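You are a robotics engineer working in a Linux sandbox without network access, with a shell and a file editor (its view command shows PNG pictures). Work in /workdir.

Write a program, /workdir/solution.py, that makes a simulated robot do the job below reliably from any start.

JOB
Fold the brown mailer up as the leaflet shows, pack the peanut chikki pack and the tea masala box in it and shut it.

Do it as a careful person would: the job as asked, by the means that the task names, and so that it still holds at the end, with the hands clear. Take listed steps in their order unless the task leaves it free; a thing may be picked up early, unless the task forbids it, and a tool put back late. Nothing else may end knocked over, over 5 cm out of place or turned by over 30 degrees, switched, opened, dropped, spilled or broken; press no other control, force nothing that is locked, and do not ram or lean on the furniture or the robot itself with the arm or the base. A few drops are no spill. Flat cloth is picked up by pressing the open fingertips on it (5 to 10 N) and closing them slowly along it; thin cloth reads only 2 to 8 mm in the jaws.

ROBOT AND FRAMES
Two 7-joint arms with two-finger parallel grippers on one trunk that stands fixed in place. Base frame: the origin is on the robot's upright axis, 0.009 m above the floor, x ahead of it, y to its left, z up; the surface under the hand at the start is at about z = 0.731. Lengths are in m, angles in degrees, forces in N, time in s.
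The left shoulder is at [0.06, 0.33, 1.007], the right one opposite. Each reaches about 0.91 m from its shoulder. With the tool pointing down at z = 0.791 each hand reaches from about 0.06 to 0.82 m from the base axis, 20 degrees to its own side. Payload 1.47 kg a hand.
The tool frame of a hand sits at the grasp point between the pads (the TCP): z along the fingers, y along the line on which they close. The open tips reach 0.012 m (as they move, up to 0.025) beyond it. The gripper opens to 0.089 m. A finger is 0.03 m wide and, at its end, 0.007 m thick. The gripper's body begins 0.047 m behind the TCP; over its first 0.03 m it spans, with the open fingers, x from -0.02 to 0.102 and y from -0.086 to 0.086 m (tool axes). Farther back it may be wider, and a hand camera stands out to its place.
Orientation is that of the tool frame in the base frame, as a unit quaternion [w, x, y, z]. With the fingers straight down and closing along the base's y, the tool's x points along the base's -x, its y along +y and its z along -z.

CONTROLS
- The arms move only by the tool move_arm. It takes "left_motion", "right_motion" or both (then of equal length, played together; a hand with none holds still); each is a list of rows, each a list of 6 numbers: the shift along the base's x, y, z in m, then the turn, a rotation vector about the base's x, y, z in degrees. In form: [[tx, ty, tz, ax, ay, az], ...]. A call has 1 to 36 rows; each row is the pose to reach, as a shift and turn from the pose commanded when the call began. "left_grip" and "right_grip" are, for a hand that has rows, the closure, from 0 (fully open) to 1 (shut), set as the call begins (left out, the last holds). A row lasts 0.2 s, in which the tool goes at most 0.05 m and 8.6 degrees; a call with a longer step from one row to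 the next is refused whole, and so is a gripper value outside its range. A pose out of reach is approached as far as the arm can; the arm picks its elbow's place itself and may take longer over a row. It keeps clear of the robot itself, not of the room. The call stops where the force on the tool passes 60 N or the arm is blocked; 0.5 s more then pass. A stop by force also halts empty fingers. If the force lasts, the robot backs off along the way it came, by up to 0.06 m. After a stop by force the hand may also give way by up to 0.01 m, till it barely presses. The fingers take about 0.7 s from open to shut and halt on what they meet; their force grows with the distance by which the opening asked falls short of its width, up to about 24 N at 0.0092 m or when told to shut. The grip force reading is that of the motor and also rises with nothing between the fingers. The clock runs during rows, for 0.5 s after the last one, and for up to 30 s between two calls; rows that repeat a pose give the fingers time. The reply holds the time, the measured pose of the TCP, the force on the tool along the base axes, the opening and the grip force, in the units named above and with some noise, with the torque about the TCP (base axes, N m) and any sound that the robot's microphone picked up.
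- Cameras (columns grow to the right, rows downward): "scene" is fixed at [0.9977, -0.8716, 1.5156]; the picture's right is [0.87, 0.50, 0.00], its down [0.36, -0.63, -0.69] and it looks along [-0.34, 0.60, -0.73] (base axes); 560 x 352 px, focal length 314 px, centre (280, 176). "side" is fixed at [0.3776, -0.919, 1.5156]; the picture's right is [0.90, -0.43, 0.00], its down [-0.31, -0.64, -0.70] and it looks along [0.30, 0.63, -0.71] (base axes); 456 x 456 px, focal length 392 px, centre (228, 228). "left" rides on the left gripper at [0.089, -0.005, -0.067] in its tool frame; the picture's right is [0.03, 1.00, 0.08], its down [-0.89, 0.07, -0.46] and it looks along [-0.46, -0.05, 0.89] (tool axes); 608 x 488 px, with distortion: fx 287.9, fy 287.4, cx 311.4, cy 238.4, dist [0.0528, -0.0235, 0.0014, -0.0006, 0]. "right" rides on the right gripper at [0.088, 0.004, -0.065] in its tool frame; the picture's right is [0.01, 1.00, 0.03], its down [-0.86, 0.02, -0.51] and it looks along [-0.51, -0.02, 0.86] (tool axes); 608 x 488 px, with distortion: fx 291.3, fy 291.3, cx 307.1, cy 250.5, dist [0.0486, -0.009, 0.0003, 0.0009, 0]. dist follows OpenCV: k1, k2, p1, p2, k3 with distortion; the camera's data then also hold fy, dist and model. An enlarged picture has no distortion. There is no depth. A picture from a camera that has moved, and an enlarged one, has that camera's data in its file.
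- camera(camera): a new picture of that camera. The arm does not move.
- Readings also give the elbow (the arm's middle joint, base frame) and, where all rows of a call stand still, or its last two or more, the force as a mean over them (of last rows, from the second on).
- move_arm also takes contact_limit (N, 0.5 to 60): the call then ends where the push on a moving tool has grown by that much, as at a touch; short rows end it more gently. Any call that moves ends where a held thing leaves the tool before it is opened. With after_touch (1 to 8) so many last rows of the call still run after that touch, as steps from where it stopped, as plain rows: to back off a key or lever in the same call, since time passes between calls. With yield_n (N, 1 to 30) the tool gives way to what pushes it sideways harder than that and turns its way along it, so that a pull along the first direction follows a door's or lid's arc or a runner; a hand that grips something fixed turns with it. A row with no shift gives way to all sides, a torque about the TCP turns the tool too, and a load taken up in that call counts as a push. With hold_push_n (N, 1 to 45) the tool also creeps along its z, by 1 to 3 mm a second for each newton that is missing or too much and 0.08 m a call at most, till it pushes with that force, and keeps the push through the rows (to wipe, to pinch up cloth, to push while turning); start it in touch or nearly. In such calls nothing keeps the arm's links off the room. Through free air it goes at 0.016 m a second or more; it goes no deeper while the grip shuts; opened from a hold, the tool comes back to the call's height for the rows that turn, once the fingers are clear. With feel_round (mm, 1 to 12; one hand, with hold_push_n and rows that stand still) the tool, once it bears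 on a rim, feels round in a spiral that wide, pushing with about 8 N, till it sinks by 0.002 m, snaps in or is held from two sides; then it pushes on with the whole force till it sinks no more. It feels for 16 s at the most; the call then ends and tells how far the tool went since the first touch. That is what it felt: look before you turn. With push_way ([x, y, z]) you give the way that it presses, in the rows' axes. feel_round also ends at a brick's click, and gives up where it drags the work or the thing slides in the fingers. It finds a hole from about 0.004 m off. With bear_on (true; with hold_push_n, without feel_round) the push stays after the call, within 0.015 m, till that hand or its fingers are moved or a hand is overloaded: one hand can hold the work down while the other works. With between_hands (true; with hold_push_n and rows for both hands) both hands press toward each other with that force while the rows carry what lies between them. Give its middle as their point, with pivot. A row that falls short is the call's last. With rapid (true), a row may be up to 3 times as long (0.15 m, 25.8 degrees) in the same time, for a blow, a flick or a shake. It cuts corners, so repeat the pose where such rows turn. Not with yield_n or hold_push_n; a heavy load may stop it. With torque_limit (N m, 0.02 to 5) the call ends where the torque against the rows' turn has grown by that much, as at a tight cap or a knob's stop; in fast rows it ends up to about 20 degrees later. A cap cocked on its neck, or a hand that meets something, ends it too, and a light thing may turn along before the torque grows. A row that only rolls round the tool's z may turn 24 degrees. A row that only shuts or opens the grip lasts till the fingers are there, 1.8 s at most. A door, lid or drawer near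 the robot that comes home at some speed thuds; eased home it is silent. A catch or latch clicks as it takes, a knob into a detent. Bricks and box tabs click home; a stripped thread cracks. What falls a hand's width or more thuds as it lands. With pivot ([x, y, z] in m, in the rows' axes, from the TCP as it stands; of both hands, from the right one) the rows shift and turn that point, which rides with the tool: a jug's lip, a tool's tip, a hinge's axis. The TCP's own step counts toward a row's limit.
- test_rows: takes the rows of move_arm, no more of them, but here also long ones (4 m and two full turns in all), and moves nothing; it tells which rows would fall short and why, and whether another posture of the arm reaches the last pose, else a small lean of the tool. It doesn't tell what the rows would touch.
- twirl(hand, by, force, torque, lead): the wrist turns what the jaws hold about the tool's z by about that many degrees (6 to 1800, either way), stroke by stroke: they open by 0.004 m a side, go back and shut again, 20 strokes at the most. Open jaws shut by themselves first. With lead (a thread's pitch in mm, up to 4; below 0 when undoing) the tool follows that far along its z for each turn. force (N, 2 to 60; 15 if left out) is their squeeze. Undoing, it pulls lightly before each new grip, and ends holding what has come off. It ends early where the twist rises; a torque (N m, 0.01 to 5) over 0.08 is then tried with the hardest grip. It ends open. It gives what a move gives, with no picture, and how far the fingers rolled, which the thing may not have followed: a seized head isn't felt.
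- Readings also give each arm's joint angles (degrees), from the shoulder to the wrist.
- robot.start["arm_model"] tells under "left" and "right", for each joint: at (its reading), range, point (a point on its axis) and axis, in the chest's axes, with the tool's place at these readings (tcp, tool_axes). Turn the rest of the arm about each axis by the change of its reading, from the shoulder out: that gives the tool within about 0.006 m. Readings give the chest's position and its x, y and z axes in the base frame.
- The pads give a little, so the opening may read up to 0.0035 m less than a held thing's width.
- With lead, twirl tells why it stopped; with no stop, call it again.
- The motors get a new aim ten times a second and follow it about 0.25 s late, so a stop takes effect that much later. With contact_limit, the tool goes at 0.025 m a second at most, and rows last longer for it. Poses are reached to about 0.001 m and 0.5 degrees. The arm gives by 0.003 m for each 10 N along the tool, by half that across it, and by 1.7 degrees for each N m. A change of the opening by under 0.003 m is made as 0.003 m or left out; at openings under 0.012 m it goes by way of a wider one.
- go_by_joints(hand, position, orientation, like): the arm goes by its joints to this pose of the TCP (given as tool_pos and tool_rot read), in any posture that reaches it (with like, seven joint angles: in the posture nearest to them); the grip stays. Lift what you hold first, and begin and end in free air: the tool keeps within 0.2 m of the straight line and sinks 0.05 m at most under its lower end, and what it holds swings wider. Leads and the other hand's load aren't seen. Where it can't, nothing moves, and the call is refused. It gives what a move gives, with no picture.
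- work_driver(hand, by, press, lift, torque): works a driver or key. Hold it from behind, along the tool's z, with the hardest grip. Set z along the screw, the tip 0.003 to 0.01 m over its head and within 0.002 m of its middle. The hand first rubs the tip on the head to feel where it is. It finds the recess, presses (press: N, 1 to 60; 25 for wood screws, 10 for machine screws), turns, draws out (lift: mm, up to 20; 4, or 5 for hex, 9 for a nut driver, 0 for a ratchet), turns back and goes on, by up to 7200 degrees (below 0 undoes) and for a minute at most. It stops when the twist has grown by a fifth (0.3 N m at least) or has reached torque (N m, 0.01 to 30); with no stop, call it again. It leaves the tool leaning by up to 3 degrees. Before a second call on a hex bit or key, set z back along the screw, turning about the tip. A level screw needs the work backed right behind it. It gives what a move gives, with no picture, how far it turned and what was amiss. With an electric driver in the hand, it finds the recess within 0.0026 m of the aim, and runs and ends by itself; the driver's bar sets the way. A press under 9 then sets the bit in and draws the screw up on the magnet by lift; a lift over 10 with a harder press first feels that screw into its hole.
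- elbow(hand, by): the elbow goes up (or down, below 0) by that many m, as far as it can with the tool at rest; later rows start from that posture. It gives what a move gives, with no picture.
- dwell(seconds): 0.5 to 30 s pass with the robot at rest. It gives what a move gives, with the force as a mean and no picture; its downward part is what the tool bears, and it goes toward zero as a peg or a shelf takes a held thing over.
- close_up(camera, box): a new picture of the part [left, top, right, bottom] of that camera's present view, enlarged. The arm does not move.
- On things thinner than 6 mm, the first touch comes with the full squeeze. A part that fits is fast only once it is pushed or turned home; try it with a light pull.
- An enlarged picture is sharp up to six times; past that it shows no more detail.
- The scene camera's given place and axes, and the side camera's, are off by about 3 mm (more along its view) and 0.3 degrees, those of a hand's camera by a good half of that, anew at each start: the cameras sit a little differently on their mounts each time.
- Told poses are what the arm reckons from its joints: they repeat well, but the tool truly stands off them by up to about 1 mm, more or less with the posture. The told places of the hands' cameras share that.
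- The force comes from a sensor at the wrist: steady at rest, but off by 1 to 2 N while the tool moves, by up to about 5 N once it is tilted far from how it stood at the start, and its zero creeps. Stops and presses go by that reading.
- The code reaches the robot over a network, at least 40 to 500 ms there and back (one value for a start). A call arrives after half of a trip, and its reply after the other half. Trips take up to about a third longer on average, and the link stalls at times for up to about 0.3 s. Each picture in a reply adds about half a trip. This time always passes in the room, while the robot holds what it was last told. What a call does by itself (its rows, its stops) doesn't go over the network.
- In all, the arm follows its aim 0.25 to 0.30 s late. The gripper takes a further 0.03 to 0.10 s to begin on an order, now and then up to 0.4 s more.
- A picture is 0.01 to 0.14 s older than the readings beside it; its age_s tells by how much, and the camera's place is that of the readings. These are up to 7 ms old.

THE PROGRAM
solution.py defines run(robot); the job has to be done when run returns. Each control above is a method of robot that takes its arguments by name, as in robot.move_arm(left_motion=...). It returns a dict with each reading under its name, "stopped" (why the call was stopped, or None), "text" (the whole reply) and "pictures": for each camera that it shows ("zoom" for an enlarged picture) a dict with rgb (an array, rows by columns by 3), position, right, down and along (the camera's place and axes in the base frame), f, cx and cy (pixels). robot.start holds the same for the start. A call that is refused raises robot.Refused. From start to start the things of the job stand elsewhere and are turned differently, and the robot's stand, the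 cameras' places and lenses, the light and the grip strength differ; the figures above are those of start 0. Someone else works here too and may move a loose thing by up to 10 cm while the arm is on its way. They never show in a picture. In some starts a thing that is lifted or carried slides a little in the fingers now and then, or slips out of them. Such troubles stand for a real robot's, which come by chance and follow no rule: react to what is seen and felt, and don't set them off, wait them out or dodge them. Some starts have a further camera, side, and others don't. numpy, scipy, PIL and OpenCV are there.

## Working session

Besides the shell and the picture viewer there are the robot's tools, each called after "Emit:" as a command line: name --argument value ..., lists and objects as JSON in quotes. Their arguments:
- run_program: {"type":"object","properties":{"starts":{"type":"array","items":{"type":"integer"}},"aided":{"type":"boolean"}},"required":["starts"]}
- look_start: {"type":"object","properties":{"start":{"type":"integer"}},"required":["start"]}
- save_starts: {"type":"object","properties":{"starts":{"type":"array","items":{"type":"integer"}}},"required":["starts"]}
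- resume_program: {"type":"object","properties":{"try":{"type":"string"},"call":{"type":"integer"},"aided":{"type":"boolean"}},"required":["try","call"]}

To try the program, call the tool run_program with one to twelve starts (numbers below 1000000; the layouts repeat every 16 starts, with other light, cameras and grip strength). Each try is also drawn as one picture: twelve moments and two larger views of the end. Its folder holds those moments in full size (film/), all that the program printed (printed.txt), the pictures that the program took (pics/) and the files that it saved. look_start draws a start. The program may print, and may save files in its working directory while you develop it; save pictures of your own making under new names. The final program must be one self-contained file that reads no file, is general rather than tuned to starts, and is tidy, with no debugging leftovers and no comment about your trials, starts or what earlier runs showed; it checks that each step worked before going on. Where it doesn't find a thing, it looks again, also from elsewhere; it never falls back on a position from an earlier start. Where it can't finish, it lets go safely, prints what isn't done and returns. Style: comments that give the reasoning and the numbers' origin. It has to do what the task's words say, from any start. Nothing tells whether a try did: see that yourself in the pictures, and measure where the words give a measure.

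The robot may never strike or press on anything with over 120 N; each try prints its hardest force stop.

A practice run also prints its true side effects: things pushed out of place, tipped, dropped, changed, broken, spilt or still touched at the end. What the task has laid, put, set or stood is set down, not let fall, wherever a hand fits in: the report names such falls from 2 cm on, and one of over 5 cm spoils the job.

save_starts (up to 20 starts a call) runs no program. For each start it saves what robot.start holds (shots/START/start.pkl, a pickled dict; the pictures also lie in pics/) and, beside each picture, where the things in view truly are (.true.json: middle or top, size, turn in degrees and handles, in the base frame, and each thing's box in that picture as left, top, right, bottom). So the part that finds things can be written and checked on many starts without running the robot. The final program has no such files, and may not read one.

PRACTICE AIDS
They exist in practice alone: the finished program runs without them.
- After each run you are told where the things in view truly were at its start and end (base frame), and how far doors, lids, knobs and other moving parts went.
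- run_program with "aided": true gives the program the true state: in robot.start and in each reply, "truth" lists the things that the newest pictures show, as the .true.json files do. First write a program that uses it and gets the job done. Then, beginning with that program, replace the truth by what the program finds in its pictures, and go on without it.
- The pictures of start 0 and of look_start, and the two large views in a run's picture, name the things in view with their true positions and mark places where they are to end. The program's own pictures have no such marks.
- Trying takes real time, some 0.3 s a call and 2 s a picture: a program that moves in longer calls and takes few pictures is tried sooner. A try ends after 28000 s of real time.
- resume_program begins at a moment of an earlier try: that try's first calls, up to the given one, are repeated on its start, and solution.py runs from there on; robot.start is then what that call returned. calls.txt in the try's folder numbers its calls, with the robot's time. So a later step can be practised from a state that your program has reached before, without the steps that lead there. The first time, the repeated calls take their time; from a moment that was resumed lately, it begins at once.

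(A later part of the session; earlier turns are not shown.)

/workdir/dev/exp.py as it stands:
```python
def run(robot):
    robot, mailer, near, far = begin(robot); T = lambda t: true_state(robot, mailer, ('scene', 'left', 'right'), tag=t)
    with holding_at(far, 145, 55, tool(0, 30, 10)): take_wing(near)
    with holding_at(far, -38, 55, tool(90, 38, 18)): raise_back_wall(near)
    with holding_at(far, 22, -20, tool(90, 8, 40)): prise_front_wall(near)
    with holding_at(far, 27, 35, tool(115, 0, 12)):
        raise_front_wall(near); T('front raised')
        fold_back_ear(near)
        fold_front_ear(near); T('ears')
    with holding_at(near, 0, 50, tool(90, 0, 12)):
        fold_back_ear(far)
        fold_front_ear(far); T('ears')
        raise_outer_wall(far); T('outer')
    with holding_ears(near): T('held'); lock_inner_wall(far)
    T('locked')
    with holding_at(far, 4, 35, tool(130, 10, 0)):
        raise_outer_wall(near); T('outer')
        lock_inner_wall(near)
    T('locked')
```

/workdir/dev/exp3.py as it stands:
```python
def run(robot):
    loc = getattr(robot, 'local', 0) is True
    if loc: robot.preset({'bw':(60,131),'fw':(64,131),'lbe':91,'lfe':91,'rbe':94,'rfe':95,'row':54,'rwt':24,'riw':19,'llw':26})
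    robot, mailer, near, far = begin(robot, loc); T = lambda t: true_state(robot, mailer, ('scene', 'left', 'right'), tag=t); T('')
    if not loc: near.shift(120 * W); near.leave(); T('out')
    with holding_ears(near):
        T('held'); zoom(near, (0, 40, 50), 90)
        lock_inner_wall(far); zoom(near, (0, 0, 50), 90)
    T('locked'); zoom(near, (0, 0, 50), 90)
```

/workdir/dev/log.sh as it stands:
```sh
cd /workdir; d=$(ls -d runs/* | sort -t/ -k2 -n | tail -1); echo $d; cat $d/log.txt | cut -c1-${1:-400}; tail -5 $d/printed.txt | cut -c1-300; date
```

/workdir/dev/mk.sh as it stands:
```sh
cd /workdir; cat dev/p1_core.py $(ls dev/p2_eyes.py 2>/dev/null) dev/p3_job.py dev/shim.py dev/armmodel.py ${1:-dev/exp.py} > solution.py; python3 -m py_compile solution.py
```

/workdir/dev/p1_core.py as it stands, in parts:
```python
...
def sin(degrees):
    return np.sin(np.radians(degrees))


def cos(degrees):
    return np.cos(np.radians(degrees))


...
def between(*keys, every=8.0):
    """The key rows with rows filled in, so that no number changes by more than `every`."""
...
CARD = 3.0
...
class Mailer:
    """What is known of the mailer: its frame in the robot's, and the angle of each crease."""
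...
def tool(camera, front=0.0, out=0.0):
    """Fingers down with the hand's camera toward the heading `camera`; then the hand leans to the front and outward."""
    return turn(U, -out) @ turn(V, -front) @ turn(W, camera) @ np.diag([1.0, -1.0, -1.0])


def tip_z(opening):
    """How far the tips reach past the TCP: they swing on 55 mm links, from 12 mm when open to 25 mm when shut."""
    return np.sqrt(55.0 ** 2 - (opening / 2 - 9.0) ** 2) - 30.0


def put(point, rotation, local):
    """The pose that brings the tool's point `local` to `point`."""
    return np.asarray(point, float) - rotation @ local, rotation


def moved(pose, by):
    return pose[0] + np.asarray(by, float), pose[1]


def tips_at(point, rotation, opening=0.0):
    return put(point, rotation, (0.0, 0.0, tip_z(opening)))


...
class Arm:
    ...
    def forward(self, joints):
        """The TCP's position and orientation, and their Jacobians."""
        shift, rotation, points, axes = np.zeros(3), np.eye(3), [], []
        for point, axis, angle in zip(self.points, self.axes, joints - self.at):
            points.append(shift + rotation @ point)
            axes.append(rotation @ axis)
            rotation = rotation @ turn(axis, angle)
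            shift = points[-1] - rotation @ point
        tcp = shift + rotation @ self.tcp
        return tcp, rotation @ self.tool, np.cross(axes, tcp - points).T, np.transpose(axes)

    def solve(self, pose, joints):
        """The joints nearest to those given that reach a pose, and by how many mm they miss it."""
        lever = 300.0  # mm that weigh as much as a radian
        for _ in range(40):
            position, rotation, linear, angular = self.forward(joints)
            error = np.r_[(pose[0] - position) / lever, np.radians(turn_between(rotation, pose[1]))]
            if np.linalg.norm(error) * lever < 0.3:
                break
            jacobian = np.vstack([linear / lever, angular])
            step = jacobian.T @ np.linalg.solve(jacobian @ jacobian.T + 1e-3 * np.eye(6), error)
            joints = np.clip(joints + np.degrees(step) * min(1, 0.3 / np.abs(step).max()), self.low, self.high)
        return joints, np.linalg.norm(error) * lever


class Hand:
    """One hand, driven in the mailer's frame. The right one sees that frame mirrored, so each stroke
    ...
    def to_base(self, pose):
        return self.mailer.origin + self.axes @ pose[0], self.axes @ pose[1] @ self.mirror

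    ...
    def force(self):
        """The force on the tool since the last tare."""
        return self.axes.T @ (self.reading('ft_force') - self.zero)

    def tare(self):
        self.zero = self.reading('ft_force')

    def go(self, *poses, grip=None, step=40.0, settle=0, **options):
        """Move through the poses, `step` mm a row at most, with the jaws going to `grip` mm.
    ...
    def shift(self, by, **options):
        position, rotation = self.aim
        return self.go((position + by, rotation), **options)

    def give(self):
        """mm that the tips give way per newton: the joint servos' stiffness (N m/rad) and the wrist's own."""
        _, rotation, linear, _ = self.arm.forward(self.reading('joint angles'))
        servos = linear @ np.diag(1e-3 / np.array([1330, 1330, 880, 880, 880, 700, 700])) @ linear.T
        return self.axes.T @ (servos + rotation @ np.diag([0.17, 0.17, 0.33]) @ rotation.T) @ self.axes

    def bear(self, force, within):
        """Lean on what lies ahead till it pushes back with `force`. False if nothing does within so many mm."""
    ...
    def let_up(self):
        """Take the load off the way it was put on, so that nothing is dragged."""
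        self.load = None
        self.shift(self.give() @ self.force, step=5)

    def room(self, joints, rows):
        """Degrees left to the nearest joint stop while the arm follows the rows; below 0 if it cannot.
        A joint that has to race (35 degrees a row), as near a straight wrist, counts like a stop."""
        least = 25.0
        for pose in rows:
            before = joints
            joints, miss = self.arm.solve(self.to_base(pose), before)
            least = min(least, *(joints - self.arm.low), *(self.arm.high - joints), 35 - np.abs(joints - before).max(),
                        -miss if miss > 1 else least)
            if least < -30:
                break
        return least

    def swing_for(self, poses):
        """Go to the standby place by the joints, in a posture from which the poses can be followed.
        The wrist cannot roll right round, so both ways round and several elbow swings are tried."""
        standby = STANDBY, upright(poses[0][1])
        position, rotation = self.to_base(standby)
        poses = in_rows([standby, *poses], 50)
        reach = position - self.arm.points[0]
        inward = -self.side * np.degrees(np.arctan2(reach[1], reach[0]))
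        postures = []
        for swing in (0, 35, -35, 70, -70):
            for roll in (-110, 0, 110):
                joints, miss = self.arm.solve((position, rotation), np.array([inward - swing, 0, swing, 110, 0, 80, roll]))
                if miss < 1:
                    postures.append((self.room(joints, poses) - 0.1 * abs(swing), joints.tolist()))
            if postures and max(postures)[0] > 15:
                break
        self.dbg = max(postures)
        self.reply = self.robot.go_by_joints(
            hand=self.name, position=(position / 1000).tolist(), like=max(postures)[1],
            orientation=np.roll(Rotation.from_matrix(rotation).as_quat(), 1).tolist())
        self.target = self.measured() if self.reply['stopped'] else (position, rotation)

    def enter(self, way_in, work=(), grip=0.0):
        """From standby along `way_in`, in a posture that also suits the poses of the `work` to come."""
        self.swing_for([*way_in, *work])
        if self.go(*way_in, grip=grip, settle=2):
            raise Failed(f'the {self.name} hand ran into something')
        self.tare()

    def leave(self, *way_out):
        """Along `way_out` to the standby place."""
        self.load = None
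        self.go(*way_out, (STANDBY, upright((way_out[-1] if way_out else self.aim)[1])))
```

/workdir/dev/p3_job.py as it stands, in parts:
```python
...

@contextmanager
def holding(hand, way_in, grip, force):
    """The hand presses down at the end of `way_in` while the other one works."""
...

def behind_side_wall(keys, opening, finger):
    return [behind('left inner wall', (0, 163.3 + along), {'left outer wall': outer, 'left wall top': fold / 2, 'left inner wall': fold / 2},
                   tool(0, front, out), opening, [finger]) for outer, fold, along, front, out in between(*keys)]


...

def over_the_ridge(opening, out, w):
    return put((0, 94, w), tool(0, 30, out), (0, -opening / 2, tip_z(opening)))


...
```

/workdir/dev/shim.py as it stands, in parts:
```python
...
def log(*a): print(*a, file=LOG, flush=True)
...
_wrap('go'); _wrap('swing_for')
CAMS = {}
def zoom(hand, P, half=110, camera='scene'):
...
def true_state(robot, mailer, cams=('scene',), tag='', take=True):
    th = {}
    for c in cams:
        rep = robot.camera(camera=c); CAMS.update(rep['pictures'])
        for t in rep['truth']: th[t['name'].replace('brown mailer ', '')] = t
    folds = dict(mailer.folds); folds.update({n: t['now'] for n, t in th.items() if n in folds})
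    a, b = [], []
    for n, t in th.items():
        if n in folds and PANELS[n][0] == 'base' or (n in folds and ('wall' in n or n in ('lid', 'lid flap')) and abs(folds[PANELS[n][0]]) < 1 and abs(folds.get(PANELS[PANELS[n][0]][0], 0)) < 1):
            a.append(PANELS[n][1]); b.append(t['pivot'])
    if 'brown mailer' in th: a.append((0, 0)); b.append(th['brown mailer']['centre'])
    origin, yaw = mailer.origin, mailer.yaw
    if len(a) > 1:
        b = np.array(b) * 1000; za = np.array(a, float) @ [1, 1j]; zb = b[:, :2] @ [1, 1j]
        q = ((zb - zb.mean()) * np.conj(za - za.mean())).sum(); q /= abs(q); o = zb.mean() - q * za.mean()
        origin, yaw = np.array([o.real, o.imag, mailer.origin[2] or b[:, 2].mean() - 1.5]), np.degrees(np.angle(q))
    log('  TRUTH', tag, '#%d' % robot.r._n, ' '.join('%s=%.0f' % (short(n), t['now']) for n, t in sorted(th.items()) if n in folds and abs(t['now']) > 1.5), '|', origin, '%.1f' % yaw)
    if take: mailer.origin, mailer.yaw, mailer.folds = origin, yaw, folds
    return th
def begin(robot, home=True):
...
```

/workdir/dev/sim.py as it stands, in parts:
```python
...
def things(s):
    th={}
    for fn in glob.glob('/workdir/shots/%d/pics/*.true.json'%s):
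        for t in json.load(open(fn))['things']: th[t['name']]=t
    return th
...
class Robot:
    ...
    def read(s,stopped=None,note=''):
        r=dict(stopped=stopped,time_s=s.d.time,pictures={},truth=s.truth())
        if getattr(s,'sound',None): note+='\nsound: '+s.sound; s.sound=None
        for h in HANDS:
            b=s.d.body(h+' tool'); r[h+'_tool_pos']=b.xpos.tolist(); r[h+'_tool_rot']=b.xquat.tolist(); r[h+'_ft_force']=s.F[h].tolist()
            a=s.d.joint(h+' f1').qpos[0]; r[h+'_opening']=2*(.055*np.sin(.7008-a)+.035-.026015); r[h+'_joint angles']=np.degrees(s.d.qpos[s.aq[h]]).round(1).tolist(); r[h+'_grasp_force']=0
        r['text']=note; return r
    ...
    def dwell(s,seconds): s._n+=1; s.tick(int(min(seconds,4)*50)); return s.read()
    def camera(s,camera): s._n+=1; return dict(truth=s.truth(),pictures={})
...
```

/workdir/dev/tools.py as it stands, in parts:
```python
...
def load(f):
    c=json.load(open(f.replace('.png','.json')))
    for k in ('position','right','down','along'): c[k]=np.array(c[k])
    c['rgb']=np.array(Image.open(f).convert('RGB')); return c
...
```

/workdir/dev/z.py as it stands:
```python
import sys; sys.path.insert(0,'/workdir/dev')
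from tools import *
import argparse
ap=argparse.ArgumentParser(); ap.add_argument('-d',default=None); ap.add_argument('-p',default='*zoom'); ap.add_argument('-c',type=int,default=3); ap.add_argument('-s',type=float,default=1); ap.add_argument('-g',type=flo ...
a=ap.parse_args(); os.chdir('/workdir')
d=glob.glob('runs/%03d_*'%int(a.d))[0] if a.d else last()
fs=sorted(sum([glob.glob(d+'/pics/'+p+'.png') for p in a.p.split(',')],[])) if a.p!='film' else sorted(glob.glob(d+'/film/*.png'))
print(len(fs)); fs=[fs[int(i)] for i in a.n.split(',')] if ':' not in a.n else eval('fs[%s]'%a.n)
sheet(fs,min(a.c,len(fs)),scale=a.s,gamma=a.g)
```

View /workdir/dev/a.png

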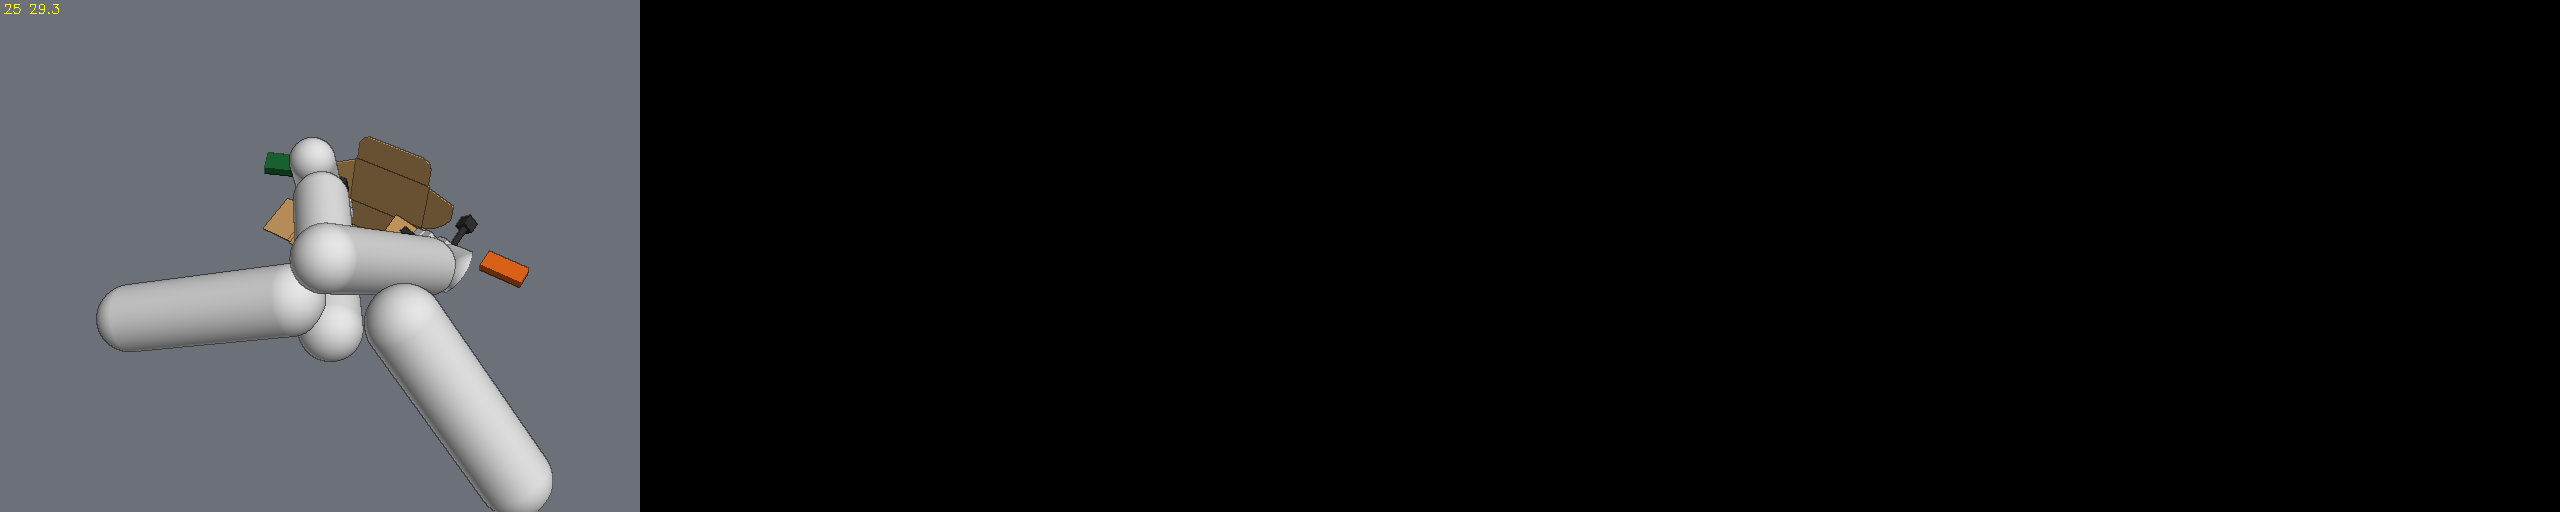

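```bash
cd /workdir; python3 - <<'EOF'
s=open('dev/p1_core.py').read()
s=s.replace('''        """The TCP's position and orientation, and their Jacobians."""''','''        """The TCP's position and orientation, their Jacobians, and the elbow's position."""''')
s=s.replace("np.transpose(axes)\n","np.transpose(axes), points[3]\n").replace("linear, angular = self.forward","linear, angular, _ = self.forward").replace("linear, _ = self.arm.forward","linear, *_ = self.arm.forward")
a=s.index("    def room("); b=s.index("    def swing_for")
s=s[:a]+'''    def room(self, joints, rows):
        """Degrees left to the nearest joint stop while the arm follows the rows; below 0 if it cannot.
        A joint that has to race (45 degrees a row), as near a straight wrist, counts like a stop,
        and so does an elbow (60 mm thick) that nears the upright plane between the two arms."""
        least, own_side = 25.0, self.side * np.cross(W, self.mailer.origin) / np.linalg.norm(self.mailer.origin[:2])
        for pose in rows:
            before = joints
            joints, miss = self.arm.solve(self.to_base(pose), before)
            margins = [*(joints - self.arm.low), *(self.arm.high - joints), 45 - np.abs(joints - before).max(),
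                       (self.arm.forward(joints)[4] @ own_side - 60) / 3, -miss if miss > 1 else 99]
            if min(margins) < least: self.why = int(np.argmin(margins))
            least = min(least, *margins)
            if least < -30:
                break
        return least

'''+s[b:]
s=s.replace("    def swing_for(self, poses):","    def swing_for(self, poses, dry=False):").replace("        self.dbg = max(postures)\n","        self.dbg = max(postures)\n        if dry: return postures\n").replace("joints.tolist()))","joints.tolist(), swing, getattr(self, 'why', -1)))")
open('dev/p1_core.py','w').write(s)
EOF
cat > dev/reach.py <<'EOF'
"reach.py 'expr giving poses' ... : planner score on all layouts, both hands"
import sys,pickle; sys.path.insert(0,'/workdir/dev')
import sim, os
G={}; exec(''.join(open('/workdir/dev/'+f).read() for f in ('p1_core.py','p2_eyes.py','p3_job.py') if os.path.exists('/workdir/dev/'+f)),G); globals().update({k:v for k,v in G.items() if k[0]!='_'})
class R: pass
WHY=['q%d'%i for i in range(1,8)]*2+['race','elb','miss','']
for e in sys.argv[1:]:
    poses=eval(e); print(e[:100])
    for h in ('left','right'):
        out=[]
        for s in range(16):
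            r=R(); r.start=pickle.load(open('/workdir/shots/%d/start.pkl'%s,'rb')); t=sim.things(s)['brown mailer']; m=Mailer(); m.origin=np.r_[t['centre'][:2],t['foot_top_z'][0]]*1000; m.yaw=t['yaw']+90
            p=max(Hand(r,m,h).swing_for(poses,True)); out.append('%d:%.0f%s'%(s,p[0],'(%d %s)'%(p[2],WHY[p[3]]) if p[0]<14 else ''))
        print('  ',h[0],' '.join(out))
EOF
time python3 dev/reach.py "[tips_at((-36,90,137),tool(180,15)),tips_at((4,90,15),tool(180,15))]" "[tips_at((-56,90,137),tool(0,35)),tips_at((9,90,25),tool(0,35))]" "[moved(over_the_ridge(36, 50, 56), (0, 125,14)),over_the_ridge(36, 50, 56),over_the_ridge(10,0,17)]"
```

```text
[tips_at((-36,90,137),tool(180,15)),tips_at((4,90,15),tool(180,15))]
   l 0:20 1:7(-70 q7) 2:3(70 elb) 3:25 4:6(70 q7) 5:15 6:15 7:17 8:25 9:8(-35 q7) 10:13(-70 q1) 11:-4(-70 q7) 12:25 13:25 14:15 15:25
   r 0:15 1:25 2:25 3:7(-70 elb) 4:25 5:25 6:8(-35 q7) 7:25 8:-3(-70 q7) 9:18 10:13(-35 q7) 11:25 12:-1(70 q7) 13:13(-70 elb) 14:13(-35 q7) 15:25
[tips_at((-56,90,137),tool(0,35)),tips_at((9,90,25),tool(0,35))]
   l 0:22 1:23 2:13(-35 race) 3:25 4:24 5:25 6:17 7:25 8:25 9:17 10:16 11:14 12:25 13:25 14:17 15:25
   r 0:18 1:25 2:25 3:16 4:24 5:25 6:16 7:25 8:12(-35 race) 9:19 10:20 11:25 12:18 13:25 14:17 15:25
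[moved(over_the_ridge(36, 50, 56), (0, 125,14)),over_the_ridge(36, 50, 56),over_the_ridge(10,0,17)]
   l 0:17 1:25 2:25 3:4(-70 race) 4:25 5:25 6:22 7:25 8:-2(70 elb) 9:21 10:25 11:25 12:9(35 q5) 13:-5(70 elb) 14:23 15:25
   r 0:25 1:9(-70 race) 2:6(35 race) 3:25 4:8(-70 race) 5:12(-70 race) 6:25 7:6(-70 q7) 8:25 9:20 10:23 11:7(-70 race) 12:25 13:25 14:23 15:7(35 elb)
real	0m10.157s
user	0m9.964s
sys	0m0.245s
```

```bash
cd /workdir; python3 - <<'EOF'
s=open('dev/p3_job.py').read()
a=s.index("@contextmanager\ndef holding_ears"); b=s.index("def behind_side_wall")
s=s[:a]+'''def on_the_ears(walls, part):
    lean = np.maximum(walls - 55, 7) + part * (88 - walls)  # of the line from a wall's crease to the fingertip
    u, w = (-1, 1) * (54 - 64 * sin(lean)), 64 * cos(lean) - 1.5
    opening = np.hypot(u[1] - u[0], w[1] - w[0]) - 6
    return tips_at((u.mean(), 84, w.mean()), tool(90, np.degrees(np.arctan2(w[1] - w[0], u[1] - u[0]))), opening), opening


@contextmanager
def holding_ears(hand):
    helper, walls = hand.other, np.array([hand.mailer.folds['front wall'], hand.mailer.folds['back wall']])
    pose, opening = on_the_ears(walls, 0)
    above = [moved(pose, (-50, 0, 90)), moved(pose, (0, 0, 15))]
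    helper.enter(above, grip=opening)
    for part in np.linspace(0, 1, 6):
        pose, opening = on_the_ears(walls, part)
        helper.go(pose, grip=opening, step=6); SPY('pressed')
    pinch = tips_at((10, 89.5, 28), tool(0, 35), CARD)
    way_in = [moved(pinch, (-60, 0, 110)), moved(pinch, (-15, 0, 55)), pinch]
    hand.enter(way_in, grip=24)
    hand.go(pinch, grip=0, settle=2)
    helper.leave(moved(pose, (-3, 0, 30)), above[0])
    hand.bear(30 * W, within=6)
    yield
    hand.let_up()
    hand.go(hand.aim, grip=24)
    hand.leave(*way_in[::-1])


'''+s[b:]
open('dev/p3_job.py','w').write(s)
EOF
sh dev/mk.sh dev/exp3.py; python3 dev/loc.py 2
```

```text
  TRUTH  #1 bw=60 fw=64 lbe=91 lfe=91 llw=26 rbe=94 rfe=95 riw=19 row=54 rwt=24 | [557. 119. 750.] -4.0
#2 swing_for begin<run l [-130.  260.  230.] F [0. 0. 0.] o89
#3 swing_for begin<run r [-130.  260.  230.] F [0. 0. 0.] o89
  TRUTH  #6 bw=60 fw=64 lbe=91 lfe=91 llw=26 rbe=94 rfe=95 riw=19 row=54 rwt=24 | [557. 119. 750.] -4.0
#9  holding_ears<__enter__ r [ 1.8 83.5 78.6] F [-0.3  0.3  3.6] o84  R.finger-rfe:3 R.finger-rbe:2
  TRUTH pressed #10 bw=60 fw=65 lbe=91 lfe=91 llw=26 rbe=95 rfe=96 riw=19 row=54 rwt=24 | [557. 119. 750.] -4.0
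#11  holding_ears<__enter__ r [ 1.5 83.1 81.6] F [ 0.1 -0.4  3.6] o73  R.finger-rfe:4 R.finger-rbe:6
  TRUTH pressed #12 bw=65 fw=70 lbe=91 lfe=91 llw=26 rbe=95 rfe=97 riw=19 row=54 rwt=24 | [557. 119. 750.] -4.0
#13  holding_ears<__enter__ r [ 1.1 83.1 82.9] F [ 0.1 -0.4  3.8] o62  R.finger-rfe:2 R.finger-rbe:6
  TRUTH pressed #14 bw=71 fw=74 lbe=91 lfe=91 llw=26 rbe=96 rfe=97 riw=19 row=54 rwt=24 | [557. 119. 750.] -4.0
#15  holding_ears<__enter__ r [ 0.9 83.1 83.1] F [ 0.1 -0.2  4.1] o51  R.finger-rfe:2 R.finger-rbe:4
  TRUTH pressed #16 bw=77 fw=77 lbe=91 lfe=91 llw=26 rbe=95 rfe=96 riw=19 row=54 rwt=24 | [557. 119. 750.] -4.0
#17  holding_ears<__enter__ r [ 0.9 83.1 82.4] F [-0.  -0.   4.9] o40  R.finger-rfe:2 R.finger-rbe:4
  TRUTH pressed #18 bw=82 fw=79 lbe=91 lfe=91 llw=26 rbe=95 rfe=96 riw=19 row=54 rwt=24 | [557. 119. 750.] -4.0
#19  holding_ears<__enter__ r [ 1.3 83.  81.3] F [-0.3  0.4  6.3] o31  R.finger-rfe:3 R.finger-rbe:4 R.knuckle-lid:1 R.knuckle-rlw:0
  TRUTH pressed #20 bw=84 fw=80 lbe=91 lfe=91 llw=26 l=-3 rbe=95 rfe=96 riw=19 row=54 rwt=24 | [557. 119. 750.] -4.0
#21 swing_for enter<holding_ears l [-130.  260.  230.] F [0. 0. 0.] o89  R.knuckle-lid:1 R.knuckle-rlw:0
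#22  enter<holding_ears l [-4.  89.5 48.1] F [0. 0. 0.] o24  R.knuckle-lid:0 R.knuckle-rlw:0
#23  holding_ears<__enter__ l [-4.  89.6 48.1] F [-0.   0.1  0. ] o3  R.knuckle-lid:0 R.knuckle-rlw:0 L.pad-lfe:2 L.pad-lbe:3
#24  leave<holding_ears r [-130.  260.  230.] F [0. 0. 0.] o31  R.finger-rfe:1 R.knuckle-lid:0 R.finger-rbe:3
  TRUTH held #28 bw=81 fw=84 lbe=90 lfe=90 llw=26 rbe=96 rfe=97 riw=19 row=54 rwt=24 | [554.8 119.3 750. ] -3.9
#29 swing_for enter<lock_inner_wall r [-130.   260.   230.1] F [0. 0. 0.] o31 ['poor reach 8 [-51. -43.  65. 126.  39.  79.  15.]']
#31  lock_inner_wall<run r [-11.3 102.2  85.4] F [-1.7  5.   5. ] o37  R.finger-riw:1 R.pad-riw:2 R.pad-row:7 L.body-lfe:1
  TRUTH over #32 bw=83 fw=84 lbe=90 lfe=90 llw=26 rbe=96 rfe=97 riw=27 row=90 rwt=34 | [554.4 120.3 750. ] -3.7
#33  lock_inner_wall<run r [-4.3 92.4 66.8] F [ 0.2 17.5 23. ] o41  L.body-lfe:4 R.pad-row:22 R.pad-riw:7
  TRUTH roll #34 bw=84 fw=84 lbe=94 lfe=94 llw=26 rbe=96 rfe=96 riw=62 row=91 rwt=91 | [555.  126.5 750. ] -3.6
#35  lock_inner_wall<run r [-4.9 91.6 66.6] F [-1.9 14.9 33.3] o33  L.body-lfe:8 R.pad-row:41 R.pad-riw:16 R.finger-row:2
  TRUTH roll 24 #36 bw=84 fw=84 lbe=97 lfe=97 llw=26 rbe=94 rfe=94 riw=80 row=90 rwt=94 | [555.2 128.7 750. ] -3.6
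#37  lock_inner_wall<run r [-2.4 86.9 57.5] F [-0.7 -1.2  3.4] o15 [' stopped force'] L.body-lfe:15 R.pad-row:57 R.pad-riw:32
  TRUTH roll 14 #38 bw=83 fw=84 lbe=90 lfe=90 llw=26 rbe=90 rfe=90 riw=80 row=88 rwt=92 | [556.4 122.8 750. ] -3.5
#39  lock_inner_wall<run r [-3.8 86.9 55.7] F [ 9.  -4.1 25. ] o10 ['sound: click'] L.body-lfe:3 R.pad-row:28 R.pad-riw:32
  TRUTH shut #40 bw=84 fw=84 lbe=90 lfe=90 llw=26 rbe=91 rfe=91 riw=87 row=89 rwt=93 | [556.1 122.4 750. ] -3.9
#41  lock_inner_wall<run r [-12.3  90.4  36.2] F [0. 0. 0.] o30  L.body-lfe:3 R.pad-row:16 R.pad-riw:20
#42  leave<lock_inner_wall r [-129.8  261.4  227.6] F [0. 0. 0.] o30  L.body-lfe:2
#44  holding_ears<__exit__ l [-1.2 93.3 39.1] F [0. 0. 0.] o24  L.body-lfe:0 L.pad-lfe:1
  TRUTH locked #48 bw=84 fw=84 lbe=90 lfe=90 llw=26 rbe=90 rfe=90 riw=86 row=89 rwt=92 | [558.7 122.5 750. ] -3.8
t 44.26000000000813
```

```bash
cd /workdir; python3 - <<'EOF'
s=open('dev/p3_job.py').read()
a=s.index("def over_the_ridge")
s=s[:a]+'''def astride(opening, out, w, gap=0.0):
    return put((0, 94.5 + gap, w), tool(0, 30, out), (0, -opening / 2, tip_z(opening)))


def lock_inner_wall(hand):
    roll = [astride(50, out, w, gap) for out, w, gap in between((55, 44, 20), (55, 42, 4), (55, 28, 4), (25, 24, 1))]
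    pinch = [(astride(opening, out, 24), opening) for opening, out in between((46, 21), (26, 5), (14, -3), every=4)]
    hand.enter([moved(roll[0], (0, 110, 5))], roll + [pinch[-1][0]], grip=50)
    hand.go(*roll[:5], step=12, settle=2)
    SPY('over')
    hand.go(*roll[5:], step=4, settle=2)
    SPY('roll')
    for pose, opening in pinch:
        hand.go(pose, grip=opening, step=6)
        SPY('roll %d' % opening)
    hand.go(astride(10, -3, 24), grip=0, settle=3)
    SPY('shut')
    hand.go(astride(10, 0, 24), grip=45, settle=2)
    SPY('open')
    hand.leave(moved(hand.aim, (-30, 0, 80)))
'''
open('dev/p3_job.py','w').write(s)
EOF
sh dev/mk.sh dev/exp3.py; python3 dev/loc.py 2 since=29 | grep -v pressed | cut -c1-150
```

```text
  TRUTH  #1 bw=60 fw=64 lbe=91 lfe=91 llw=26 rbe=94 rfe=95 riw=19 row=54 rwt=24 | [557. 119. 750.] -4.0
  TRUTH  #6 bw=60 fw=64 lbe=91 lfe=91 llw=26 rbe=94 rfe=95 riw=19 row=54 rwt=24 | [557. 119. 750.] -4.0
  TRUTH held #28 bw=81 fw=84 lbe=90 lfe=90 llw=26 rbe=96 rfe=97 riw=19 row=54 rwt=24 | [554.8 119.3 750. ] -3.9
#29 swing_for enter<lock_inner_wall r [-130.  260.  230.] F [0. 0. 0.] o31 ['poor reach 9 [ 22. -14.   7. 129.   2.  65.  48.]']
#31  lock_inner_wall<run r [ -9.9 102.4  63.7] F [-1.   4.3  7.1] o52  R.finger-riw:1 R.pad-riw:4 L.body-lfe:1 R.pad-row:8
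  TRUTH over #32 bw=84 fw=84 lbe=90 lfe=90 llw=26 rbe=96 rfe=97 riw=41 row=90 rwt=50 | [554.3 119.6 750. ] -3.8
#33  lock_inner_wall<run r [-10.2  80.9  54.4] F [ 1.3 -0.1  2.5] o50  L.body-lfe:2 R.pad-row:14 R.pad-riw:6
  TRUTH roll #34 bw=84 fw=84 lbe=90 lfe=90 llw=26 rbe=96 rfe=97 riw=47 row=90 rwt=78 | [553.8 121.3 750. ] -3.9
#35  lock_inner_wall<run r [-10.5  80.3  53.2] F [1.  0.5 2.8] o46  L.body-lfe:2 R.pad-row:7 R.pad-riw:3
  TRUTH roll 46 #36 bw=84 fw=85 lbe=90 lfe=90 llw=26 rbe=96 rfe=97 riw=50 row=90 rwt=82 | [553.8 121.3 750. ] -3.9
#37  lock_inner_wall<run r [-10.9  80.6  52.1] F [0.9 0.1 2.8] o42  L.body-lfe:2 R.pad-row:8 R.pad-riw:3
  TRUTH roll 42 #38 bw=84 fw=85 lbe=90 lfe=90 llw=26 rbe=95 rfe=96 riw=54 row=90 rwt=83 | [553.8 121.3 750. ] -3.9
#39  lock_inner_wall<run r [-11.1  80.9  51.2] F [ 1.  -0.3  2.7] o38  L.body-lfe:2 R.pad-row:7 R.pad-riw:3
  TRUTH roll 38 #40 bw=84 fw=85 lbe=90 lfe=90 llw=26 rbe=94 rfe=94 riw=58 row=90 rwt=85 | [553.8 121.3 750. ] -3.9
#41  lock_inner_wall<run r [-11.4  81.4  50.3] F [ 0.9 -0.4  2.6] o34  L.body-lfe:2 R.pad-row:7 R.pad-riw:3
  TRUTH roll 34 #42 bw=84 fw=85 lbe=90 lfe=90 llw=26 rbe=92 rfe=93 riw=61 row=89 rwt=88 | [553.8 121.3 750. ] -3.9
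#43  lock_inner_wall<run r [-11.6  82.1  49.4] F [ 0.8 -0.4  2.6] o30  L.body-lfe:2 R.pad-row:7 R.pad-riw:3
  TRUTH roll 30 #44 bw=84 fw=85 lbe=90 lfe=90 llw=26 rbe=90 rfe=90 riw=64 row=88 rwt=90 | [553.8 121.3 750. ] -3.9
#45  lock_inner_wall<run r [-11.8  82.6  48.6] F [ 0.8 -0.9  2.4] o26  L.body-lfe:3 R.pad-row:6 R.pad-riw:3
  TRUTH roll 26 #46 bw=84 fw=85 lbe=90 lfe=90 llw=26 rbe=90 rfe=90 riw=70 row=88 rwt=90 | [553.7 121.2 750. ] -3.9
#47  lock_inner_wall<run r [-12.   83.4  47.9] F [ 0.5 -1.1  2.5] o22  L.body-lfe:3 R.pad-row:6 R.pad-riw:3
  TRUTH roll 22 #48 bw=84 fw=85 lbe=90 lfe=90 llw=26 rbe=90 rfe=90 riw=75 row=88 rwt=90 | [553.6 121.  750. ] -3.9
#49  lock_inner_wall<run r [-12.   84.9  47. ] F [ 0.5 -0.5  1.8] o19  L.body-lfe:3 R.pad-row:5 R.pad-riw:4
  TRUTH roll 18 #50 bw=84 fw=85 lbe=90 lfe=90 llw=26 rbe=90 rfe=90 riw=81 row=89 rwt=90 | [553.6 121.  750. ] -3.9
#51  lock_inner_wall<run r [-12.1  86.1  46.4] F [ 0.4 -0.1  1.5] o15  L.body-lfe:3 R.pad-row:4 R.pad-riw:5
  TRUTH roll 14 #52 bw=84 fw=85 lbe=90 lfe=90 llw=26 rbe=91 rfe=91 riw=86 row=90 rwt=91 | [553.6 121.  750. ] -3.9
#53  lock_inner_wall<run r [-12.   87.8  47.1] F [-0.2  1.8  3.1] o10 ['sound: click'] L.body-lfe:3 R.pad-row:28 R.pad-riw:23
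  TRUTH shut #54 bw=84 fw=85 lbe=90 lfe=90 llw=26 rbe=90 rfe=90 riw=91 row=90 rwt=90 | [553.6 121.  750. ] -3.9
#55  lock_inner_wall<run r [-12.4  89.5  45.5] F [0. 0. 0.] o45  L.body-lfe:3 R.pad-row:19 R.pad-riw:9
  TRUTH open #56 bw=84 fw=85 lbe=90 lfe=90 llw=26 rbe=90 rfe=90 riw=90 row=89 rwt=91 | [553.6 121.  750. ] -3.9
#57  leave<lock_inner_wall r [-129.9  260.   230. ] F [0. 0. 0.] o45  L.body-lfe:3
#59  holding_ears<__exit__ l [-3.7 90.1 37.2] F [0. 0. 0.] o24  L.pad-lfe:0 L.pad-lbe:0
  TRUTH locked #63 bw=83 fw=83 lbe=90 lfe=90 llw=26 rbe=90 rfe=90 riw=90 row=89 rwt=91 | [555.2 119.6 750. ] -3.8
t 49.14000000001409
```

```bash
cd /workdir; sed -i 's/pinch = tips_at((10, 89.5, 28)/pinch = tips_at((8, 89.5, 31)/' dev/p3_job.py; sed -i "s/SPY('pressed')/SPY('pressed', ('scene', 'left', 'right'))/" dev/p3_job.py; sh dev/mk.sh dev/exp3.py
```

```text
(no output)
```

Emit:
resume_program --try "018_start2" --call 119 --aided true

```text
start 2: the program ran to its end; ended at 370 s after 85 calls; force stops 0; side effects: none; picture: runs/024_start2/film.png
truly, at the start (base frame, m): brown mailer middle [0.557, 0.119, 0.751], turned -94.0 degrees; peanut chikki pack middle [0.634, -0.141, 0.759], turned -95.0 degrees; brown mailer inside top [0.561, 0.119, 0.753], turned -94.0 degrees; tea masala box middle [0.699, 0.386, 0.76], turned -72.0 degrees; brown mailer right front ear middle [0.464, 0.012, 0.751], turned to -0.0 degrees (shut 90.0, open 0.0); brown mailer right inner wall middle [0.542, -0.074, 0.751], turned to 0.0 degrees (shut 90.0, open 0.0); brown mailer right wall top middle [0.545, -0.04, 0.751], turned to 0.0 degrees (shut 90.0, open 0.0); brown mailer right outer wall middle [0.547, -0.005, 0.751], turned to -0.0 degrees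 (shut 90.0, open 0.0); brown mailer front wall middle [0.472, 0.126, 0.751], turned to -0.0 degrees (shut 90.0, open 0.0); brown mailer right back ear middle [0.632, 0.0, 0.751], turned to 0.0 degrees (shut 90.0, open 0.0); brown mailer left front ear middle [0.481, 0.239, 0.751], turned to -0.0 degrees (shut 90.0, open 0.0); brown mailer left inner wall middle [0.571, 0.313, 0.751], turned to 0.0 degrees (shut 90.0, open 0.0); brown mailer left wall top middle [0.568, 0.279, 0.751], turned to 0.0 degrees (shut 90.0, open 0.0); brown mailer left outer wall middle [0.566, 0.244, 0.751], turned to -0.0 degrees (shut 90.0, open 0.0); brown mailer back wall middle [0.642, 0.113, 0.751], turned to -0.0 degrees (shut 90.0, open 0.0); brown mailer right lid wing middle [0.718, 0.002, 0.751], turned to 0.0 degrees (shut 90.0, open 0.0)
truly, at the end (base frame, m): brown mailer middle [0.555, 0.118, 0.751], turned -96.0 degrees; peanut chikki pack middle [0.634, -0.141, 0.759], turned -95.0 degrees; brown mailer inside top [0.559, 0.118, 0.753], turned -96.0 degrees; tea masala box middle [0.699, 0.386, 0.76], turned -72.0 degrees; brown mailer right wall top middle [0.542, -0.009, 0.806], turned to 52.9 degrees (shut 90.0, open 0.0); brown mailer right inner wall middle [0.545, 0.02, 0.821], turned to 50.2 degrees (shut 90.0, open 0.0); brown mailer left inner wall middle [0.574, 0.311, 0.752], turned to -0.0 degrees (shut 90.0, open 0.0); brown mailer right front ear middle [0.507, 0.032, 0.787], turned to 88.0 degrees (shut 90.0, open 0.0); brown mailer left front ear middle [0.525, 0.212, 0.787], turned to 89.8 degrees (shut 90.0, open 0.0); brown mailer left wall top middle [0.571, 0.277, 0.752], turned to -0.0 degrees (shut 90.0, open 0.0); brown mailer right outer wall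 middle [0.544, 0.007, 0.777], turned to 55.2 degrees (shut 90.0, open 0.0); brown mailer left lid wing middle [0.645, 0.213, 0.865], turned to 25.8 degrees (shut 90.0, open 0.0); brown mailer right lid wing middle [0.633, 0.005, 0.861], turned to 0.5 degrees (shut 90.0, open 0.0); brown mailer left outer wall middle [0.567, 0.243, 0.751], turned to 0.2 degrees (shut 90.0, open 0.0); brown mailer right back ear middle [0.586, 0.024, 0.787], turned to 88.9 degrees (shut 90.0, open 0.0); brown mailer left back ear middle [0.604, 0.204, 0.787], turned to 89.8 degrees (shut 90.0, open 0.0)
truly, parts that move: brown mailer right front ear turns from 90 (shut) to 0 (open) degrees: -0 at the start, -0 to 96.3 on the way, 88 at the end; brown mailer right inner wall turns from 90 (shut) to 0 (open) degrees: 0 at the start, 0 to 91 on the way, 50.2 at the end; brown mailer right wall top turns from 90 (shut) to 0 (open) degrees: 0 at the start, 0 to 90.8 on the way, 52.9 at the end; brown mailer right outer wall turns from 90 (shut) to 0 (open) degrees: -0 at the start, -0 to 90.6 on the way, 55.2 at the end; brown mailer front wall turns from 90 (shut) to 0 (open) degrees: -0 at the start, -0 to 86.7 on the way, 75 at the end; brown mailer right back ear turns from 90 (shut) to 0 (open) degrees: 0 at the start, 0 to 98.8 on the way, 88.9 at the end; brown mailer left front ear turns from 90 (shut) to 0 (open) degrees: -0 at the start, -0 to 90.9 on the way, 89.8 at the end; brown mailer left inner wall turns from 90 (shut) to 0 (open) degrees: 0 at the start, 0 to 0 on the way, -0 at the end
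```

```bash
cd /workdir; sh dev/log.sh 170; python3 dev/z.py -c 3 -s .9
```

```text
runs/024_start2
  TRUTH  #2 bw=60 fw=64 lbe=91 lfe=91 llw=26 rbe=94 rfe=95 riw=19 row=54 rwt=24 | [558.8 117.4 749.5] -6.1
  TRUTH  #5 bw=60 fw=64 lbe=91 lfe=91 llw=26 rbe=94 rfe=95 riw=19 row=54 rwt=24 | [558.8 117.4 749.5] -6.1
#6  run l [-10.6  55.8 130.2] F [ 0.4 -0.3 -0.5] o0  
  TRUTH out #10 fw=64 lbe=91 lfe=91 llw=26 rbe=94 rfe=95 riw=19 row=54 rwt=24 | [555.6 117.8 749.5] -5.7
#13  holding_ears<__enter__ r [ 2.2 83.2 79.4] F [-0.3  0.8  5. ] o84  
  TRUTH pressed #16 bw=60 fw=64 lbe=91 lfe=91 rbe=94 rfe=95 riw=19 row=54 rwt=24 | [555.6 117.6 749.5] -5.9
#17  holding_ears<__enter__ r [ 2.3 83.3 81.8] F [-0.2  0.3  4.6] o72  
  TRUTH pressed #20 bw=66 fw=72 lbe=91 lfe=91 rbe=94 rfe=95 riw=19 row=54 rwt=24 | [555.6 117.6 749.5] -5.9
#21  holding_ears<__enter__ r [ 1.8 83.  83.2] F [-0.   0.7  5. ] o59  
  TRUTH pressed #24 bw=73 fw=76 lbe=91 lfe=91 rbe=95 rfe=96 riw=19 row=54 rwt=24 | [555.6 117.6 749.5] -5.9
#25  holding_ears<__enter__ r [ 1.3 82.7 83.2] F [-0.  -0.1  4.7] o50  
  TRUTH pressed #28 bw=78 fw=80 lbe=91 lfe=91 rbe=95 rfe=96 riw=19 row=54 rwt=24 | [555.6 117.6 749.5] -5.9
#29  holding_ears<__enter__ r [ 0.9 83.  82.3] F [-1.   1.4  5.6] o40  
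  TRUTH pressed #32 bw=83 fw=84 lbe=91 lfe=91 l=-2 rbe=94 rfe=96 riw=19 row=54 rwt=24 | [555.6 117.6 749.5] -5.9
#33  holding_ears<__enter__ r [ 1.3 82.6 81.2] F [-1.   0.9  7.4] o30  
  TRUTH pressed #36 bw=85 fw=82 lbe=91 lfe=91 l=-4 rbe=95 rfe=96 riw=19 row=54 rwt=24 | [555.6 117.6 749.5] -5.9
#39  holding_ears<__enter__ l [-5.5 90.  51.7] F [-0.2  1.5  0.1] o3  
  TRUTH held #45 bw=87 fw=83 lbe=90 lfe=90 llw=26 rbe=93 rfe=94 | [556.  116.9 749.5] -5.5
#47 swing_for enter<lock_inner_wall r [-129.9  260.1  230.7] F [ 0.1  0.5 -0.4] o30 ['poor reach 6 [ 22. -15.   8. 130.   2.  65.  50.]'] 
#49  lock_inner_wall<run r [ -9.1 102.8  63.6] F [1.5 4.9 6.7] o52  
  TRUTH over #50 fw=84 lbe=90 lfe=90 llw=26 rbe=94 rfe=94 riw=37 row=90 rwt=56 | [556.  116.9 749.5] -5.7
#51  lock_inner_wall<run r [-7.2 90.2 58.4] F [ 1.4 12.2 10.6] o53  
  TRUTH roll #52 fw=84 lbe=90 lfe=90 llw=26 rbe=99 rfe=94 riw=39 row=91 rwt=89 | [555.8 117.1 749.5] -5.9
#53  lock_inner_wall<run r [-6.9 90.9 56. ] F [ 1.4 14.3 10.9] o48  
  TRUTH roll 46 #54 fw=84 lbe=90 lfe=90 llw=26 rbe=97 rfe=94 riw=50 row=91 rwt=90 | [555.9 118.  749.5] -6.0
#55  lock_inner_wall<run r [-7.4 91.3 55.8] F [ 1.2 16.1 11.4] o45  
  TRUTH roll 42 #56 fw=84 lbe=91 lfe=91 llw=26 rbe=96 rfe=94 riw=57 row=91 rwt=90 | [555.9 118.2 749.5] -6.0
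#57  lock_inner_wall<run r [-7.6 91.9 55.5] F [-1.7 16.8 13.5] o42  
  TRUTH roll 38 #58 fw=84 lbe=91 lfe=91 llw=26 rbe=95 rfe=94 riw=64 row=91 rwt=91 | [555.9 118.6 749.5] -6.0
#59  lock_inner_wall<run r [-8.2 92.7 55.5] F [-2.3 17.9 15.4] o38  
  TRUTH roll 34 #60 fw=84 lbe=91 lfe=91 llw=26 rbe=94 rfe=93 riw=71 row=90 rwt=91 | [555.9 118.8 749.5] -6.0
#61  lock_inner_wall<run r [-8.9 91.4 56.8] F [-3.3 15.6 17.9] o37  
  TRUTH roll 30 #62 fw=84 lbe=91 lfe=91 llw=26 rbe=94 rfe=93 riw=72 row=90 rwt=90 | [555.9 119.  749.5] -6.0
#63  lock_inner_wall<run r [-9.7 89.9 57.9] F [-4.  14.1 20.3] o34  
  TRUTH roll 26 #64 fw=84 lbe=91 lfe=91 llw=26 rbe=94 rfe=93 riw=78 row=90 rwt=86 | [555.9 119.  749.5] -6.0
#68  lock_inner_wall<run r [-14.2  83.7  47.4] F [-3.4  3.1  3.6] o22  
  TRUTH roll 22 #69 fw=86 lbe=90 lfe=90 llw=26 rbe=89 rfe=89 riw=79 row=89 rwt=87 | [555.9 118.4 749.5] -6.0
#70  lock_inner_wall<run r [-14.2  83.1  47.4] F [-1.7  0.2  3.5] o22  
  TRUTH roll 18 #71 fw=86 lbe=90 lfe=90 llw=26 rbe=90 rfe=89 riw=81 row=90 rwt=85 | [555.9 118.4 749.5] -6.0
#72  lock_inner_wall<run r [-13.4  82.4  48. ] F [ 0.7 -3.3  3.3] o21  
  TRUTH roll 14 #73 fw=86 lbe=90 lfe=90 llw=26 rbe=90 rfe=90 riw=85 row=90 rwt=81 | [556.4 118.3 749.5] -5.8
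#74  lock_inner_wall<run r [-12.9  83.2  48.1] F [ 0.6 -3.5  2.7] o20  
  TRUTH shut #75 fw=86 lbe=90 lfe=90 llw=26 rbe=90 rfe=90 riw=91 row=90 rwt=77 | [556.7 118.1 749.5] -5.7
#76  lock_inner_wall<run r [-13.   88.4  45.1] F [-0.2 -1.   0.1] o45  
  TRUTH open #77 fw=86 lbe=90 lfe=90 llw=26 rbe=89 rfe=89 riw=83 row=88 rwt=76 | [556.6 117.9 749.5] -5.7
#81  holding_ears<__exit__ l [-10.1  92.3  45.7] F [ 0.1  0.5 -0.1] o24  
  TRUTH locked #85 lbe=90 lfe=90 llw=26 rbe=89 rfe=88 riw=50 row=55 rwt=53 | [555.  118.2 749.5] -5.5
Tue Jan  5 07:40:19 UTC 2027
3
```

View /workdir/dev/a.png

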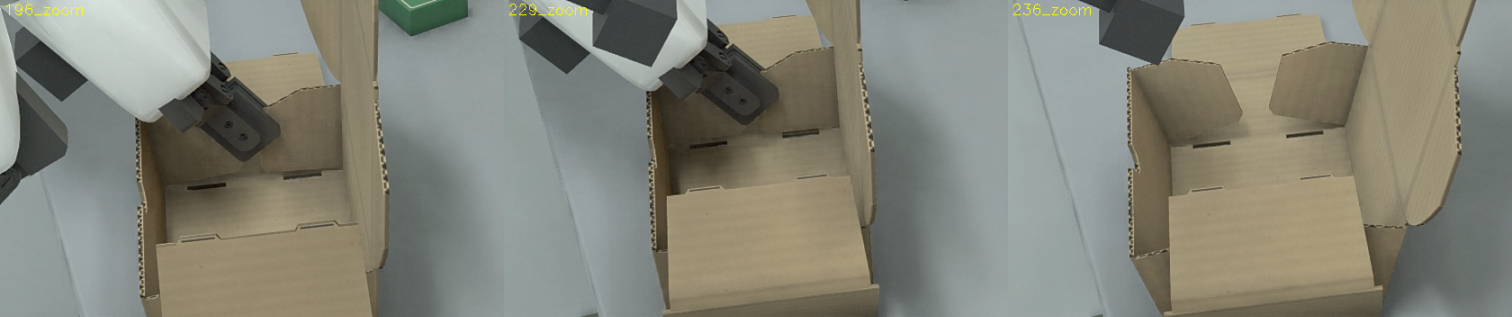

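```bash
cd /workdir; sed -n '190,197p' runs/024_start2/calls.txt | cut -c1-160; sed -i "s/'%s=%.0f' % (short(n), t\['now'\])/'%s=%.*f' % (short(n), DIGITS, t['now'])/; s/^CAMS = {}/CAMS = {}; DIGITS = 0/" dev/shim.py; cat > dev/exp4.py <<'EOF'
def run(robot):
    global DIGITS; DIGITS = 1
    robot, mailer, near, far = begin(robot, False); T = lambda t: true_state(robot, mailer, ('scene', 'left', 'right'), tag=t); T('')
    log(robot.dwell(seconds=3)['text']); SPY()
    near.go(near.aim, grip=24, settle=2)
    near.shift(np.array([-25, 0, 65]))
    at = lambda v, w: tips_at((5, v, w), tool(90, 0, 50))
    near.go(at(60, 110), grip=0); robot.camera(camera='left'); SPY()
    near.go(at(-20, 45), at(-62, 20), settle=2); near.tare(); robot.camera(camera='left')
    for v in range(-64, -90, -3):
        near.go(at(v, 20), settle=2); SPY('', ('left',))
        if abs(near.force[1]) > 25: break
    log(near.reply['text'])
EOF
sh dev/mk.sh dev/exp4.py
```

```text
190 355.7 s move_arm
191 355.9 s camera
192 357.4 s move_arm
193 357.6 s camera
194 358.9 s move_arm
195 359.1 s camera
196 362.4 s move_arm
197 362.6 s close_up
```

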